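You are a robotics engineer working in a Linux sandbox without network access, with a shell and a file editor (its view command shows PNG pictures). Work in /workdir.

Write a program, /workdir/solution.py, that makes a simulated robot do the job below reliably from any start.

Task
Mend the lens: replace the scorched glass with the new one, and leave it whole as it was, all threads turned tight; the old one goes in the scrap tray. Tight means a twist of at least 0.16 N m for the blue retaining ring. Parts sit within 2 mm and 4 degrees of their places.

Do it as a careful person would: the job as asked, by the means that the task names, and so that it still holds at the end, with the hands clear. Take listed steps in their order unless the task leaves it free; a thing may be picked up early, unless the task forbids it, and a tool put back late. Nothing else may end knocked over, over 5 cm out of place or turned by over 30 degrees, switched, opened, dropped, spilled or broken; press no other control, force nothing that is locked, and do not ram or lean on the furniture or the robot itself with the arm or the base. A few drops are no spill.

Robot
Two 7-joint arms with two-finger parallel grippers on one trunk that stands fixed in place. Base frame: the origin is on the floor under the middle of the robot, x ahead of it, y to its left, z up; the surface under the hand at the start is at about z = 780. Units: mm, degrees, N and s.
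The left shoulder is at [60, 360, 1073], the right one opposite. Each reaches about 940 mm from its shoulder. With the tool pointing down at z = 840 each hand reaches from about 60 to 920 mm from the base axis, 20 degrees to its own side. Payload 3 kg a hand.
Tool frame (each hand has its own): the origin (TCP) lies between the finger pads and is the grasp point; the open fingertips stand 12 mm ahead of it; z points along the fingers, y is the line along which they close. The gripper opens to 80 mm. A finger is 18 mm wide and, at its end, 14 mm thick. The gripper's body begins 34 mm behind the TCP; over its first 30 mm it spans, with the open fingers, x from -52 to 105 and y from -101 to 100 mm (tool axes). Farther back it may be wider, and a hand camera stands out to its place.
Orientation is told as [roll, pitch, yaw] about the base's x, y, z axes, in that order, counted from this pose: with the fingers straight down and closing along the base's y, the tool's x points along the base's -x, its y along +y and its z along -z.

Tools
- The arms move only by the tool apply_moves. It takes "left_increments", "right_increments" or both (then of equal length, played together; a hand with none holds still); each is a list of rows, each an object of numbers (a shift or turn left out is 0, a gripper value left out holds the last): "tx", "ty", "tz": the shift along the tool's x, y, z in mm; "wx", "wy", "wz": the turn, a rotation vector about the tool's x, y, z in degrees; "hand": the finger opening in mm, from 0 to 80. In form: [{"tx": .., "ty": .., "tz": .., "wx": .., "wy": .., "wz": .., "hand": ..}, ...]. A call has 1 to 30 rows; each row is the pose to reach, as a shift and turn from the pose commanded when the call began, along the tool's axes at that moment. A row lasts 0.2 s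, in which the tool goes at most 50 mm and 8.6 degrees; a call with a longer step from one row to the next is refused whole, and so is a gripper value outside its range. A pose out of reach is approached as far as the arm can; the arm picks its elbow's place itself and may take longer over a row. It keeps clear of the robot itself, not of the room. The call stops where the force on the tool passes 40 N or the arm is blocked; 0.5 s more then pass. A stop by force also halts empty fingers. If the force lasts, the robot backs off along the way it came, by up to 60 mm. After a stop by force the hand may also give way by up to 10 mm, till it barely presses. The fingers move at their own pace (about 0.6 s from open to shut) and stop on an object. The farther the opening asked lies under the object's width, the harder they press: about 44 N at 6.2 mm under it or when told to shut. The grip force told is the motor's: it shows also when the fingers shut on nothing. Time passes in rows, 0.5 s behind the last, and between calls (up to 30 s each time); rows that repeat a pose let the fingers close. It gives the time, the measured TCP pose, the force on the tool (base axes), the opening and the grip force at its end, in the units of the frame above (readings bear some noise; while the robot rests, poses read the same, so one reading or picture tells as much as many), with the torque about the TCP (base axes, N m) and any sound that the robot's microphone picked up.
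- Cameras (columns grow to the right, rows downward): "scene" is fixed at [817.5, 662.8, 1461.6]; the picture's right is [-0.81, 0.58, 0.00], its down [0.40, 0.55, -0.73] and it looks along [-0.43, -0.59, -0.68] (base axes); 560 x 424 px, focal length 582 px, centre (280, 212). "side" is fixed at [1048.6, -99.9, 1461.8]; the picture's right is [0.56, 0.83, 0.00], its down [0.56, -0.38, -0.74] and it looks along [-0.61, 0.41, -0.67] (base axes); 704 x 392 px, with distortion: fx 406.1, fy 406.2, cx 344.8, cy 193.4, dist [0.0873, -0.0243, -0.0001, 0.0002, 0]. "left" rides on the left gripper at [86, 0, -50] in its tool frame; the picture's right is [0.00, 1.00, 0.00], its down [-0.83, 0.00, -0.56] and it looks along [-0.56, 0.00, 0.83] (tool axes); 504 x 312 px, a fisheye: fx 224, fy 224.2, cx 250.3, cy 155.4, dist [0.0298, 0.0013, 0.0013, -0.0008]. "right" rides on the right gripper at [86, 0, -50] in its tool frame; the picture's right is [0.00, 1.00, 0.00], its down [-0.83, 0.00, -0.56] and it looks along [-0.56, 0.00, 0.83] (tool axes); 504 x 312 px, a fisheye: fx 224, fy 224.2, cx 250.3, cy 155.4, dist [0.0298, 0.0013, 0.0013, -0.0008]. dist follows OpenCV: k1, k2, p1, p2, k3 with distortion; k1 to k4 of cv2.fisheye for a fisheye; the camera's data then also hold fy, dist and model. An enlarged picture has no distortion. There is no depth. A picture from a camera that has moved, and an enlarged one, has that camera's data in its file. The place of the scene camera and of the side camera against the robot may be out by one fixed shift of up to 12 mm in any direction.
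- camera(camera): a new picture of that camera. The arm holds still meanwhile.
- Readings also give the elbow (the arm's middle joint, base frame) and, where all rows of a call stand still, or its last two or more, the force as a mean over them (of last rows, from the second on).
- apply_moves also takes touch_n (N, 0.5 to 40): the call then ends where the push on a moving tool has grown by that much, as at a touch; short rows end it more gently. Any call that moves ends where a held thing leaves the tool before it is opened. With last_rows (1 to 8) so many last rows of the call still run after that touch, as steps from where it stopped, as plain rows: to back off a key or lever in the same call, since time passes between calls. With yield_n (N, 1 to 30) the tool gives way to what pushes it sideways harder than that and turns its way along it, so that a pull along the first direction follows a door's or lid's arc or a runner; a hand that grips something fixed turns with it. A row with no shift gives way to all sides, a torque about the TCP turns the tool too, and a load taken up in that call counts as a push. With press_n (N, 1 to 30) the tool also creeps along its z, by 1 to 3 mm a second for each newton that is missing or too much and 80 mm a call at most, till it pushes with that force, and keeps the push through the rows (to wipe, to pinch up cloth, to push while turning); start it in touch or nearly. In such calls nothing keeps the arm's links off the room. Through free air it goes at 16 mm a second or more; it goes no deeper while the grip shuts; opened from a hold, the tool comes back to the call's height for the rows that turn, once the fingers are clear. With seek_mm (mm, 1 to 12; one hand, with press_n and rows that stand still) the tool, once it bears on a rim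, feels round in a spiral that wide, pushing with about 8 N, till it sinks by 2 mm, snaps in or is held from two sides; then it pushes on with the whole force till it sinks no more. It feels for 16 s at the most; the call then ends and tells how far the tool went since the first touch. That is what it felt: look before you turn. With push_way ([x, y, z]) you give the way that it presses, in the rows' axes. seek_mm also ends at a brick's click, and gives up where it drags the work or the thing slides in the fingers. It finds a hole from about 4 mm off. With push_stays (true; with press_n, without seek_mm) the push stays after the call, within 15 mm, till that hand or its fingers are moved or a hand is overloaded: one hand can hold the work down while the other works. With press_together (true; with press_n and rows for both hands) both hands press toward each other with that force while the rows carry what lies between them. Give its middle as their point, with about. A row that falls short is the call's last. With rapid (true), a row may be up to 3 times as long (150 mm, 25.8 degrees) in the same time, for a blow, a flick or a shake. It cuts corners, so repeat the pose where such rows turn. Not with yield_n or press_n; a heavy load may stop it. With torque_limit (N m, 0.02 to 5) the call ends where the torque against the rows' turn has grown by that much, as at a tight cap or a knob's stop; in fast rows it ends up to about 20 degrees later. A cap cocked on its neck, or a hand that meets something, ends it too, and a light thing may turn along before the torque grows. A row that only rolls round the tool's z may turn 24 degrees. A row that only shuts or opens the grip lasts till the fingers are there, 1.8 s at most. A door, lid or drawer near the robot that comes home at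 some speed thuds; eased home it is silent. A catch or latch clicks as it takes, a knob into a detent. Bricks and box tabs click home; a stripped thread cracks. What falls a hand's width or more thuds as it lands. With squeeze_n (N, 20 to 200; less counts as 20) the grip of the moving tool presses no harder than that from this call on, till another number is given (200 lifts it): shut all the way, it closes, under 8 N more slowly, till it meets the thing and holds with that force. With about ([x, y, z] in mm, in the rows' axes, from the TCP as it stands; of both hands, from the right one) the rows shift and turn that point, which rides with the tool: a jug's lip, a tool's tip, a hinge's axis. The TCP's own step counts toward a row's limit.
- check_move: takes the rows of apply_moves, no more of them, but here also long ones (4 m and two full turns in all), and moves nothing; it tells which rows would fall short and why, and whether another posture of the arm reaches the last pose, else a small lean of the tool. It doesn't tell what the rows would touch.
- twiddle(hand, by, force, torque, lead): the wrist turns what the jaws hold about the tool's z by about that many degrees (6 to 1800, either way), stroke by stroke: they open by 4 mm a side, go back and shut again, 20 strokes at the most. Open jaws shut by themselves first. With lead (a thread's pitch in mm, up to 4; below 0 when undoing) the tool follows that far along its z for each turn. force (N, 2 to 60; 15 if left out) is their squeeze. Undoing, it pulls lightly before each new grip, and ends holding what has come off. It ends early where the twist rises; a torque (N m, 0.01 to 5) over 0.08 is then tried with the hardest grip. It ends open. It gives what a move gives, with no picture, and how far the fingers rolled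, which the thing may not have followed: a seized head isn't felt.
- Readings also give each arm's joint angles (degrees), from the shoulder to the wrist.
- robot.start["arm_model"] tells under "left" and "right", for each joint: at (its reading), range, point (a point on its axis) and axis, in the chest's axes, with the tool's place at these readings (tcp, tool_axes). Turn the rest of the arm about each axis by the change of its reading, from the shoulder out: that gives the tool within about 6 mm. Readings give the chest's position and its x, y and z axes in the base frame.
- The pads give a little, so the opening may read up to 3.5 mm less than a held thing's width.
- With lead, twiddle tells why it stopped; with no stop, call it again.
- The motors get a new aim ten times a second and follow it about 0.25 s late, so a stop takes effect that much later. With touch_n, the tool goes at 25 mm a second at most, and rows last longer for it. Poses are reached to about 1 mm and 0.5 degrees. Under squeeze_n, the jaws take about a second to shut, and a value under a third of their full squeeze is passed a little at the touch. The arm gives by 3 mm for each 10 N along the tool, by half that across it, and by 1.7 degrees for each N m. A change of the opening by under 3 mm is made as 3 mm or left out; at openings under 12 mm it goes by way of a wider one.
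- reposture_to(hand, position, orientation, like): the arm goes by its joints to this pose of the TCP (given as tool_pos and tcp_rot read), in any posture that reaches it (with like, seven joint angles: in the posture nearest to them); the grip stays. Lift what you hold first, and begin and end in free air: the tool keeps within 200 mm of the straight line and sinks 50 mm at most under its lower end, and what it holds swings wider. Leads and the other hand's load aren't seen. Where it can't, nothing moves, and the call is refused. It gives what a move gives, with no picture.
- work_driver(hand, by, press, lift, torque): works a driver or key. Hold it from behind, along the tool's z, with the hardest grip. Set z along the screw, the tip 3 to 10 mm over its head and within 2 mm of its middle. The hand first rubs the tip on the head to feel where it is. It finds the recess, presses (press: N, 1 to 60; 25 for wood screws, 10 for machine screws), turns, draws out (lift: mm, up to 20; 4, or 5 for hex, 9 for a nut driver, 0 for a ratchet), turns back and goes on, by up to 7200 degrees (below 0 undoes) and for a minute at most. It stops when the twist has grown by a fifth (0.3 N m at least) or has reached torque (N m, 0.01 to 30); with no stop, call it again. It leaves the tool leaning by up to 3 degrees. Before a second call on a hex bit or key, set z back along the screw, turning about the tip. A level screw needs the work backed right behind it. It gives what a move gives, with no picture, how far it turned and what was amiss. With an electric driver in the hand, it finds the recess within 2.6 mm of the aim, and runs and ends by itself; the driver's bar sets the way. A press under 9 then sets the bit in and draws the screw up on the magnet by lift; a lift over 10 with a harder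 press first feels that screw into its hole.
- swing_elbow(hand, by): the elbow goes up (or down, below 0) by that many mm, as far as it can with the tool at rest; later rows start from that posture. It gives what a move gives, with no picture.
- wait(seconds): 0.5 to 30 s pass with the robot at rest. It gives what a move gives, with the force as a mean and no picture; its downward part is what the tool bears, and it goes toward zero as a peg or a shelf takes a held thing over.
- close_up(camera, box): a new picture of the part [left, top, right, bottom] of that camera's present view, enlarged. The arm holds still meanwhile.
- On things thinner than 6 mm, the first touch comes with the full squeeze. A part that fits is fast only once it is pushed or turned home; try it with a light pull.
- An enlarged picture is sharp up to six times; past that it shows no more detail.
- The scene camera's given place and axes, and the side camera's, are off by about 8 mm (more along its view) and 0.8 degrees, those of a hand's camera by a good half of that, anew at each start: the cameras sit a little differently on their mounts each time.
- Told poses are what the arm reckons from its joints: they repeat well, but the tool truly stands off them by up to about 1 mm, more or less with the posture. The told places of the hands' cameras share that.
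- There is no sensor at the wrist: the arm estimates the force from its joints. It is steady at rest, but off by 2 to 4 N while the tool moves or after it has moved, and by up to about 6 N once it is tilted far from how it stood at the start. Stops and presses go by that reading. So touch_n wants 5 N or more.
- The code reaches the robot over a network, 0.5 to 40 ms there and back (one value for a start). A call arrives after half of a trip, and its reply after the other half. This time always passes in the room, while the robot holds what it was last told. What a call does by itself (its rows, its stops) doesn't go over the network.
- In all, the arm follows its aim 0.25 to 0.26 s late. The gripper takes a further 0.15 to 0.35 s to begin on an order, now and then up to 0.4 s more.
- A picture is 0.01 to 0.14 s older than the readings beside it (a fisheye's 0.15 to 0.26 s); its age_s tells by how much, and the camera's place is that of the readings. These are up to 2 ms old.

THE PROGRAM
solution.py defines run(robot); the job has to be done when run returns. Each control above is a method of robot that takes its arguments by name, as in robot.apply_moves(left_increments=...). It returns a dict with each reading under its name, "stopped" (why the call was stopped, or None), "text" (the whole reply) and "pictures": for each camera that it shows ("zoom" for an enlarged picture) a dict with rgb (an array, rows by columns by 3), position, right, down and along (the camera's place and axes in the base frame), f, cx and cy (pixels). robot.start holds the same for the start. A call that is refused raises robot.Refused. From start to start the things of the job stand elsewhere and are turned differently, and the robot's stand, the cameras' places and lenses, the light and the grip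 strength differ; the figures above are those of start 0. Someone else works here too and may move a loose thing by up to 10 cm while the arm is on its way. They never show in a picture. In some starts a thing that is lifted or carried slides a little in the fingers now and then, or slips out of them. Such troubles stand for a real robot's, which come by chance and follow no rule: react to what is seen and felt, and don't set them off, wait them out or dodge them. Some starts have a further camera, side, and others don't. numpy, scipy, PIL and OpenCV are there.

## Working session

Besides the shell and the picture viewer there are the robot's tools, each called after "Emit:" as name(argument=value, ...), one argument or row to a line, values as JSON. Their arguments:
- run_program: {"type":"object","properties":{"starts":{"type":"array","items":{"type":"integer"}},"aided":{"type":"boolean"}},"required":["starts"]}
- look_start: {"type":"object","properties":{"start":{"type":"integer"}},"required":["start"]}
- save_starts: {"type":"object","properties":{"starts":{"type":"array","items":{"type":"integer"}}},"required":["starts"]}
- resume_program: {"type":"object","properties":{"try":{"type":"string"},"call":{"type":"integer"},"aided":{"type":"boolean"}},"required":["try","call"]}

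Start 0 reads:
time: 0.0
left_tool_pos: [371.6, 372.9, 1135.1]
left_tcp_rot: [0.0, -0.1, 0.0]
left_contact_force: [0.1, -0.1, 0.1]
left_moment: [0.0, 0.02, 0.01]
left_finger_gap: 80.0
left_gripper_force: 0.1
left_joint angles: [0.6, -45.9, -2.3, 149.5, -1.7, 76.2, -0.7]
left_elbow: [-110.0, 365.2, 1352.0]
right_tool_pos: [583.5, -14.3, 1040.6]
right_tcp_rot: [0.1, 0.0, 0.0]
right_contact_force: [0.1, -0.1, 0.0]
right_moment: [0.0, 0.01, 0.01]
right_finger_gap: 80.0
right_gripper_force: 0.0
right_joint angles: [29.1, 15.1, 4.7, 103.2, -1.3, 61.7, 34.2]
right_elbow: [197.9, -275.0, 1357.1]
chest position: [0.0, -0.0, 1073.1]
chest axes: [[1.0, 0.0, 0.0], [0.0, 1.0, 0.0], [0.0, 0.0, 1.0]]
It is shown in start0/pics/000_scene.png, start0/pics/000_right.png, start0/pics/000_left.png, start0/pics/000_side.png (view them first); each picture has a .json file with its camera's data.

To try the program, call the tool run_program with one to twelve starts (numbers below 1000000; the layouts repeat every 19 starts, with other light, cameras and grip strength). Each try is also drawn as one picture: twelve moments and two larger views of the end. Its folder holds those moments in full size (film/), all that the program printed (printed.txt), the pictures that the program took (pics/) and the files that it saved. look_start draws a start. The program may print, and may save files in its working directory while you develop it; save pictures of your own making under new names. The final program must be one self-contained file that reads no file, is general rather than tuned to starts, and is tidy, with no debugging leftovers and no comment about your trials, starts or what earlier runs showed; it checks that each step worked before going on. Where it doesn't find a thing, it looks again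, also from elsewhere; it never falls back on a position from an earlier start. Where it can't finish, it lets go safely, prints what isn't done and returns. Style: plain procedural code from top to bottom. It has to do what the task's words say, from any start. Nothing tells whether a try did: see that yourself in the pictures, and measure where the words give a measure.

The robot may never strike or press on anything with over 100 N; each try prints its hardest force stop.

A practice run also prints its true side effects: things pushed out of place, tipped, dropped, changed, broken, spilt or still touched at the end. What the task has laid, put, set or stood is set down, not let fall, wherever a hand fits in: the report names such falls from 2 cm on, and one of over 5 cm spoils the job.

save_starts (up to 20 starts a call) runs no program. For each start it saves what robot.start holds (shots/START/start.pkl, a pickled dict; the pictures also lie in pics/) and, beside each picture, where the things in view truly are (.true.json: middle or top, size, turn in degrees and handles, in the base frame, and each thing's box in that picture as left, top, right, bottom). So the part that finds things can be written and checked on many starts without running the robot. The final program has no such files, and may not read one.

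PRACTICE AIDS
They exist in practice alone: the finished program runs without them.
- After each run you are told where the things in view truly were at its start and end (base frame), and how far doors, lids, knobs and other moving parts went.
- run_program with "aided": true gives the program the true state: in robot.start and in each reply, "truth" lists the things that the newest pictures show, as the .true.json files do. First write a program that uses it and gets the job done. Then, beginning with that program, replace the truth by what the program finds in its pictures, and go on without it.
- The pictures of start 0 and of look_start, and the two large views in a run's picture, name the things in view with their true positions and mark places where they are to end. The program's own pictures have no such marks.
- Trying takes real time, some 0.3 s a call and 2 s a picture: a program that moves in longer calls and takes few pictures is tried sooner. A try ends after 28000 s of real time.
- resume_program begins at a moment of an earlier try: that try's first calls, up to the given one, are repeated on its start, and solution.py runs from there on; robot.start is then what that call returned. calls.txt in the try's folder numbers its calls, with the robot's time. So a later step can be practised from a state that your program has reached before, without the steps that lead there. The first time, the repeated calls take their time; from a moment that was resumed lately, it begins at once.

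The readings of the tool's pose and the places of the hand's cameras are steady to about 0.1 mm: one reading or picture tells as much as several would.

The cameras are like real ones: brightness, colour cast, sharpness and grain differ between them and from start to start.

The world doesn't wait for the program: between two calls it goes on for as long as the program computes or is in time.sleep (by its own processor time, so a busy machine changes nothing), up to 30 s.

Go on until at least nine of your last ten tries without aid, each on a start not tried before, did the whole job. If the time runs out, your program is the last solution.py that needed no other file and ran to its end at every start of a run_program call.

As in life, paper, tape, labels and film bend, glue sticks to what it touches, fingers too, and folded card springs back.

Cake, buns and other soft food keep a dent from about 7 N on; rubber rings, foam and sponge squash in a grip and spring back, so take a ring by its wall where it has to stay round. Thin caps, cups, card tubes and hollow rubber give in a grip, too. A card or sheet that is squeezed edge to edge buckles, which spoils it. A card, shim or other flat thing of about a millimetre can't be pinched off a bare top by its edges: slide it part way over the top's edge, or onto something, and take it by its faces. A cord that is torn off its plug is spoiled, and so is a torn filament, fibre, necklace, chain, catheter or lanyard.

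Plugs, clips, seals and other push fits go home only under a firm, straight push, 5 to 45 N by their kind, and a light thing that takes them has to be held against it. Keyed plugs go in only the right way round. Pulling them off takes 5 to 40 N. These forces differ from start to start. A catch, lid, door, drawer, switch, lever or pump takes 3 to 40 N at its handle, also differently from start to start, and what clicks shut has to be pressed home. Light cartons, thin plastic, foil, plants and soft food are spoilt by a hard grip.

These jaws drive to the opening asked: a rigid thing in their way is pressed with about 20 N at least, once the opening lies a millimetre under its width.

```bash
cd /workdir; ls -laR . | head -50; cat start0/pics/*.json; nproc; python3 -c "import cv2, numpy, scipy; print(cv2.__version__, numpy.__version__, scipy.__version__)"
```

```text
.:
total 16
drwxr-xr-x  4 agent agent 4096 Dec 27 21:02 .
drwxr-xr-x 22 root  root  4096 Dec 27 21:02 ..
drwxr-xr-x  2 agent agent 4096 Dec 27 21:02 pics
drwxr-xr-x  3 agent agent 4096 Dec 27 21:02 start0

./pics:
total 8
drwxr-xr-x 2 agent agent 4096 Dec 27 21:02 .
drwxr-xr-x 4 agent agent 4096 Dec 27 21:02 ..

./start0:
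total 12
drwxr-xr-x 3 agent agent 4096 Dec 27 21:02 .
drwxr-xr-x 4 agent agent 4096 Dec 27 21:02 ..
drwxr-xr-x 2 agent agent 4096 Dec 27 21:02 pics

./start0/pics:
total 1264
drwxr-xr-x 2 agent agent   4096 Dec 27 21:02 .
drwxr-xr-x 3 agent agent   4096 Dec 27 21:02 ..
-rw-r--r-- 1 agent agent    269 Jan  1  1970 000_left.json
-rw-r--r-- 1 agent agent 206874 Jan  1  1970 000_left.png
-rw-r--r-- 1 agent agent    270 Jan  1  1970 000_right.json
-rw-r--r-- 1 agent agent 219971 Jan  1  1970 000_right.png
-rw-r--r-- 1 agent agent    196 Jan  1  1970 000_scene.json
-rw-r--r-- 1 agent agent 369651 Jan  1  1970 000_scene.png
-rw-r--r-- 1 agent agent    274 Jan  1  1970 000_side.json
-rw-r--r-- 1 agent agent 466470 Jan  1  1970 000_side.png
{"position": [284.7, 372.1, 1185.3], "right": [-0.0004, 1.0, 0.0015], "down": [0.8249, -0.0006, 0.5652], "along": [0.5652, 0.0014, -0.8249], "f": 224.0, "cx": 250.3, "cy": 155.4, "fy": 224.2, "dist": [0.0298, 0.0013, 0.0013, -0.0008], "model": "fisheye", "age_s": 0.23}{"position": [497.4, -14.0, 1090.5], "right": [-0.0014, 1.0, 0.0032], "down": [0.8266, -0.0007, 0.5628], "along": [0.5628, 0.0035, -0.8265], "f": 224.0, "cx": 250.3, "cy": 155.4, "fy": 224.2, "dist": [0.0298, 0.0013, 0.0013, -0.0008], "model": "fisheye", "age_s": 0.154}{"position": [817.5, 662.8, 1461.6], "right": [-0.8111, 0.5849, 0.0], "down": [0.3994, 0.5539, -0.7305], "along": [-0.4272, -0.5926, -0.6829], "f": 582.5, "cx": 280.0, "cy": 212.0, "age_s": 0.088}{"position": [1048.6, -99.9, 1461.8], "right": [0.5566, 0.8308, 0.0], "down": [0.5607, -0.3756, -0.7379], "along": [-0.613, 0.4107, -0.6749], "f": 406.1, "cx": 344.8, "cy": 193.4, "fy": 406.2, "dist": [0.0873, -0.0243, -0.0001, 0.0002, 0], "model": "radial", "age_s": 0.097}2
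4.12.0 2.3.5 1.16.1
```

View /workdir/start0/pics/000_scene.png

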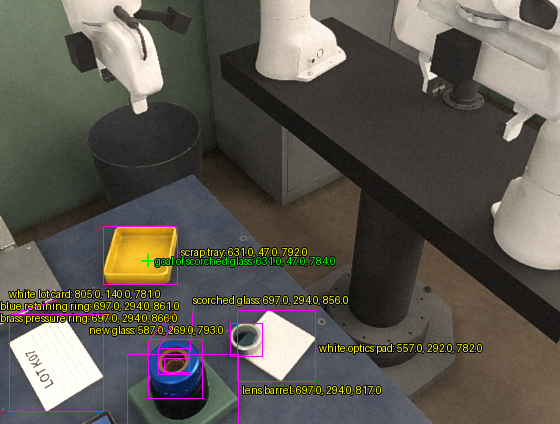

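View /workdir/start0/pics/000_right.png

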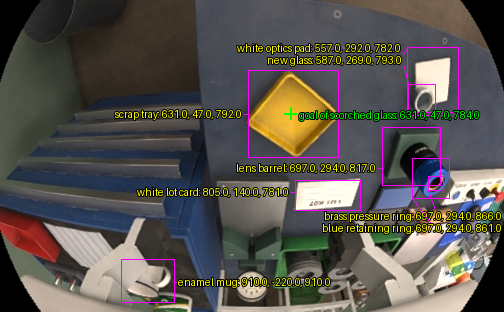

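View /workdir/start0/pics/000_left.png

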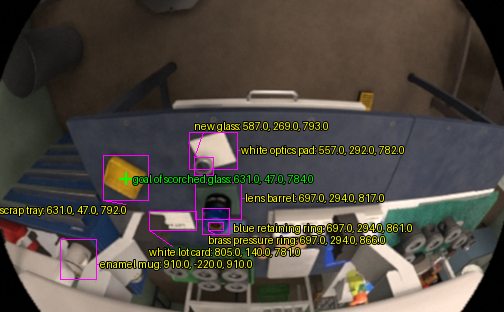

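View /workdir/start0/pics/000_side.png

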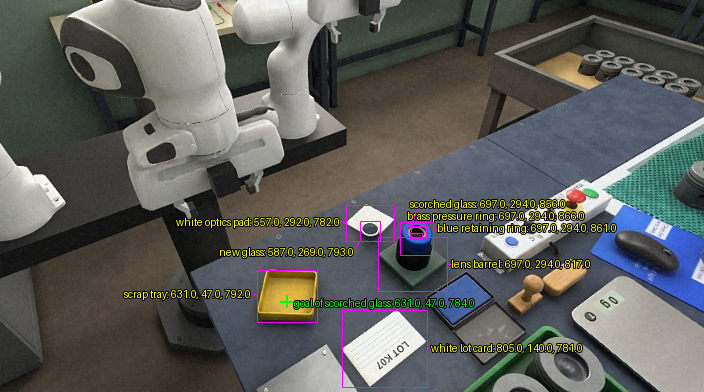

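Emit:
save_starts(
  starts=[0,1,2,3,4,5,6,7,8,9,10,11,12,13,14,15,16,17,18],
)

```text
shots/0: start.pkl, pics/000_scene.true.json, pics/000_right.true.json, pics/000_left.true.json, pics/000_side.true.json
shots/1: start.pkl, pics/000_scene.true.json, pics/000_right.true.json, pics/000_left.true.json, pics/000_side.true.json
shots/2: start.pkl, pics/000_scene.true.json, pics/000_right.true.json, pics/000_left.true.json, pics/000_side.true.json
shots/3: start.pkl, pics/000_scene.true.json, pics/000_right.true.json, pics/000_left.true.json, pics/000_side.true.json
shots/4: start.pkl, pics/000_scene.true.json, pics/000_right.true.json, pics/000_left.true.json, pics/000_side.true.json
shots/5: start.pkl, pics/000_scene.true.json, pics/000_right.true.json, pics/000_left.true.json, pics/000_side.true.json
shots/6: start.pkl, pics/000_scene.true.json, pics/000_right.true.json, pics/000_left.true.json, pics/000_side.true.json
shots/7: start.pkl, pics/000_scene.true.json, pics/000_right.true.json, pics/000_left.true.json, pics/000_side.true.json
shots/8: start.pkl, pics/000_scene.true.json, pics/000_right.true.json, pics/000_left.true.json, pics/000_side.true.json
shots/9: start.pkl, pics/000_scene.true.json, pics/000_right.true.json, pics/000_left.true.json, pics/000_side.true.json
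shots/10: start.pkl, pics/000_scene.true.json, pics/000_right.true.json, pics/000_left.true.json, pics/000_side.true.json
shots/11: start.pkl, pics/000_scene.true.json, pics/000_right.true.json, pics/000_left.true.json, pics/000_side.true.json
shots/12: start.pkl, pics/000_scene.true.json, pics/000_right.true.json, pics/000_left.true.json, pics/000_side.true.json
shots/13: start.pkl, pics/000_scene.true.json, pics/000_right.true.json, pics/000_left.true.json, pics/000_side.true.json
shots/14: start.pkl, pics/000_scene.true.json, pics/000_right.true.json, pics/000_left.true.json, pics/000_side.true.json
shots/15: start.pkl, pics/000_scene.true.json, pics/000_right.true.json, pics/000_left.true.json, pics/000_side.true.json
shots/16: start.pkl, pics/000_scene.true.json, pics/000_right.true.json, pics/000_left.true.json, pics/000_side.true.json
shots/17: start.pkl, pics/000_scene.true.json, pics/000_right.true.json, pics/000_left.true.json, pics/000_side.true.json
shots/18: start.pkl, pics/000_scene.true.json, pics/000_right.true.json, pics/000_left.true.json, pics/000_side.true.json
```

```bash
cd /workdir; cat shots/0/pics/000_scene.true.json; echo; python3 -c "
import pickle
d=pickle.load(open('shots/0/start.pkl','rb'))
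for k,v in d.items():
    if k=='pictures':
        for c,p in v.items(): print(c,{a:(b if a!='rgb' else b.shape) for a,b in p.items()})
    else: print(repr(k),repr(v))
"
```

```text
{"time_s": 0.0, "things": [{"name": "lens barrel", "centre": [697.0, 294.0, 817.0], "size": [100.0, 100.0, 74.0], "yaw": -85.0, "tilt": 0, "foot_top_z": [780.0, 854.0], "box": [127, 354, 238, 424]}, {"name": "new glass", "centre": [587.0, 269.0, 793.0], "size": [42.0, 42.0, 16.0], "yaw": 157.0, "tilt": 0, "foot_top_z": [785.0, 801.0], "box": [230, 323, 262, 356]}, {"name": "brass pressure ring", "centre": [697.0, 294.0, 866.0], "size": [42.0, 42.0, 15.0], "yaw": -85.0, "tilt": 0, "foot_top_z": [859.0, 874.0], "box": [158, 348, 189, 374]}, {"name": "blue retaining ring", "centre": [697.0, 294.0, 861.0], "size": [58.0, 58.0, 34.0], "yaw": -85.0, "tilt": 0, "foot_top_z": [844.0, 878.0], "box": [148, 339, 202, 398]}, {"name": "scorched glass", "centre": [697.0, 294.0, 856.0], "size": [42.0, 42.0, 16.0], "yaw": -85.0, "tilt": 0, "foot_top_z": [848.0, 864.0], "box": [164, 358, 189, 372]}, {"name": "lens scrap", "top": [631.0, 47.0, 784.0], "size": [94.0, 89.0], "yaw": 54.0}, {"name": "scrap tray", "centre": [631.0, 47.0, 792.0], "size": [100.0, 95.0, 24.0], "yaw": 54.0, "tilt": 0, "foot_top_z": [780.0, 804.0], "box": [103, 226, 177, 284]}, {"name": "white lot card", "centre": [805.0, 140.0, 781.0], "size": [127.0, 76.0, 2.0], "yaw": -87.0, "tilt": 0, "foot_top_z": [779.0, 783.0], "box": [9, 314, 103, 411]}, {"name": "white optics pad", "centre": [557.0, 292.0, 782.0], "size": [80.0, 80.0, 5.0], "yaw": -72.0, "tilt": 0, "foot_top_z": [780.0, 785.0], "box": [237, 310, 315, 381]}, {"name": "enamel mug", "centre": [910.0, -220.0, 910.0], "size": [118.0, 86.0, 80.0], "yaw": 110.0, "tilt": 0, "foot_top_z":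 [870.0, 950.0], "handles": [[891.0, -167.0, 921.0]]}]}
'stopped' None
'text' 'time: 0.0\nleft_tool_pos: [371.6, 372.9, 1135.1]\nleft_tcp_rot: [0.0, -0.1, 0.0]\nleft_contact_force: [0.1, -0.1, 0.1]\nleft_moment: [0.0, 0.02, 0.01]\nleft_finger_gap: 80.0\nleft_gripper_force: 0.1\nleft_joint angles: [0.6, -45.9, -2.3, 149.5, -1.7, 76.2, -0.7]\nleft_elbow: [-110.0, 365.2, 1352.0]\nright_tool_pos: [583.5, -14.3, 1040.6]\nright_tcp_rot: [0.1, 0.0, 0.0]\nright_contact_force: [0.1, -0.1, 0.0]\nright_moment: [0.0, 0.01, 0.01]\nright_finger_gap: 80.0\nright_gripper_force: 0.0\nright_joint angles: [29.1, 15.1, 4.7, 103.2, -1.3, 61.7, 34.2]\nright_elbow: [197.9, -275.0, 1357.1]\nchest position: [0.0, -0.0, 1073.1]\nchest axes: [[1.0, 0.0, 0.0], [0.0, 1.0, 0.0], [0.0, 0.0, 1.0]]'
'time' 0.0
'left_tool_pos' [371.6, 372.9, 1135.1]
'left_tcp_rot' [0.0, -0.1, 0.0]
'left_contact_force' [0.1, -0.1, 0.1]
'left_moment' [0.0, 0.02, 0.01]
'left_finger_gap' 80.0
'left_gripper_force' 0.1
'left_joint angles' [0.6, -45.9, -2.3, 149.5, -1.7, 76.2, -0.7]
'left_elbow' [-110.0, 365.2, 1352.0]
'right_tool_pos' [583.5, -14.3, 1040.6]
'right_tcp_rot' [0.1, 0.0, 0.0]
'right_contact_force' [0.1, -0.1, 0.0]
'right_moment' [0.0, 0.01, 0.01]
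'right_finger_gap' 80.0
'right_gripper_force' 0.0
'right_joint angles' [29.1, 15.1, 4.7, 103.2, -1.3, 61.7, 34.2]
'right_elbow' [197.9, -275.0, 1357.1]
'chest position' [0.0, -0.0, 1073.1]
'chest axes' [[1.0, 0.0, 0.0], [0.0, 1.0, 0.0], [0.0, 0.0, 1.0]]
scene {'position': array([ 817.5,  662.8, 1461.6]), 'right': array([-0.8111,  0.5849,  0.    ]), 'down': array([ 0.3994,  0.5539, -0.7305]), 'along': array([-0.4272, -0.5926, -0.6829]), 'f': 582.5, 'cx': 280.0, 'cy': 212.0, 'age_s': 0.088, 'rgb': (424, 560, 3)}
right {'position': array([ 497.4,  -14. , 1090.5]), 'right': array([-0.0014,  1.    ,  0.0032]), 'down': array([ 8.266e-01, -7.000e-04,  5.628e-01]), 'along': array([ 0.5628,  0.0035, -0.8265]), 'f': 224.0, 'cx': 250.3, 'cy': 155.4, 'fy': 224.2, 'dist': array([ 0.0298,  0.0013,  0.0013, -0.0008]), 'model': 'fisheye', 'age_s': 0.154, 'rgb': (312, 504, 3)}
left {'position': array([ 284.7,  372.1, 1185.3]), 'right': array([-4.0e-04,  1.0e+00,  1.5e-03]), 'down': array([ 8.249e-01, -6.000e-04,  5.652e-01]), 'along': array([ 0.5652,  0.0014, -0.8249]), 'f': 224.0, 'cx': 250.3, 'cy': 155.4, 'fy': 224.2, 'dist': array([ 0.0298,  0.0013,  0.0013, -0.0008]), 'model': 'fisheye', 'age_s': 0.23, 'rgb': (312, 504, 3)}
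side {'position': array([1048.6,  -99.9, 1461.8]), 'right': array([0.5566, 0.8308, 0.    ]), 'down': array([ 0.5607, -0.3756, -0.7379]), 'along': array([-0.613 ,  0.4107, -0.6749]), 'f': 406.1, 'cx': 344.8, 'cy': 193.4, 'fy': 406.2, 'dist': array([ 0.0873, -0.0243, -0.0001,  0.0002,  0.    ]), 'model': 'radial', 'age_s': 0.097, 'rgb': (392, 704, 3)}
'arm_model' {'left': {'at': [0.57, -45.91, -2.33, 149.52, -1.72, 76.23, -0.66], 'range': [[-164.0, 164.0], [-99.0, 99.0], [-164.0, 164.0], [6.0, 174.0], [-164.0, 164.0], [-33.0, 179.0], [-209.0, 119.0]], 'point': [[60.0, 360.0, 0.0], [60.0, 360.0, 0.0], [-167.0, 362.3, 219.9], [-109.6, 365.0, 279.1], [283.0, 371.9, 268.8], [283.0, 371.9, 268.8], [371.2, 372.9, 162.0]], 'axis': [[0.0, 0.0, -1.0], [0.0099, 1.0, 0.0], [0.7183, -0.0071, -0.6957], [-0.0183, 0.9994, -0.0292], [-0.9718, -0.0109, 0.2355], [-0.0113, 0.9999, 0.0], [-0.0025, 0.0, 1.0]], 'slides': [False, False, False, False, False, False, False], 'tcp': [371.5, 372.9, 62.0], 'tool_axes': [[-1.0, 0.0002, -0.0025], [0.0002, 1.0, 0.0], [0.0025, 0.0, -1.0]]}, 'right': {'at': [29.09, 15.13, 4.75, 103.15, -1.28, 61.73, 34.25], 'range': [[-164.0, 164.0], [-99.0, 99.0], [-164.0, 164.0], [6.0, 174.0], [-164.0, 164.0], [-33.0, 179.0], [-209.0, 119.0]], 'point': [[60.0, -360.0, 0.0], [60.0, -360.0, 0.0], [132.1, -319.9, 305.0], [198.1, -275.4, 283.6], [510.8, -64.2, 174.7], [510.8, -64.2, 174.7], [583.5, -14.4, 67.7]], 'axis': [[0.0, 0.0, 1.0], [-0.4862, 0.8739, 0.0], [0.2281, 0.1269, 0.9653], [-0.5543, 0.832, 0.0216], [0.7276, 0.497, -0.4729], [-0.5632, 0.8263, 0.0019], [-0.0004, 0.002, -1.0]], 'slides': [False, False, False, False, False, False, False], 'tcp': [583.5, -14.2, -32.3], 'tool_axes': [[-1.0, -0.0005, 0.0004], [-0.0005, 1.0, 0.002], [-0.0004, 0.002, -1.0]]}}
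```

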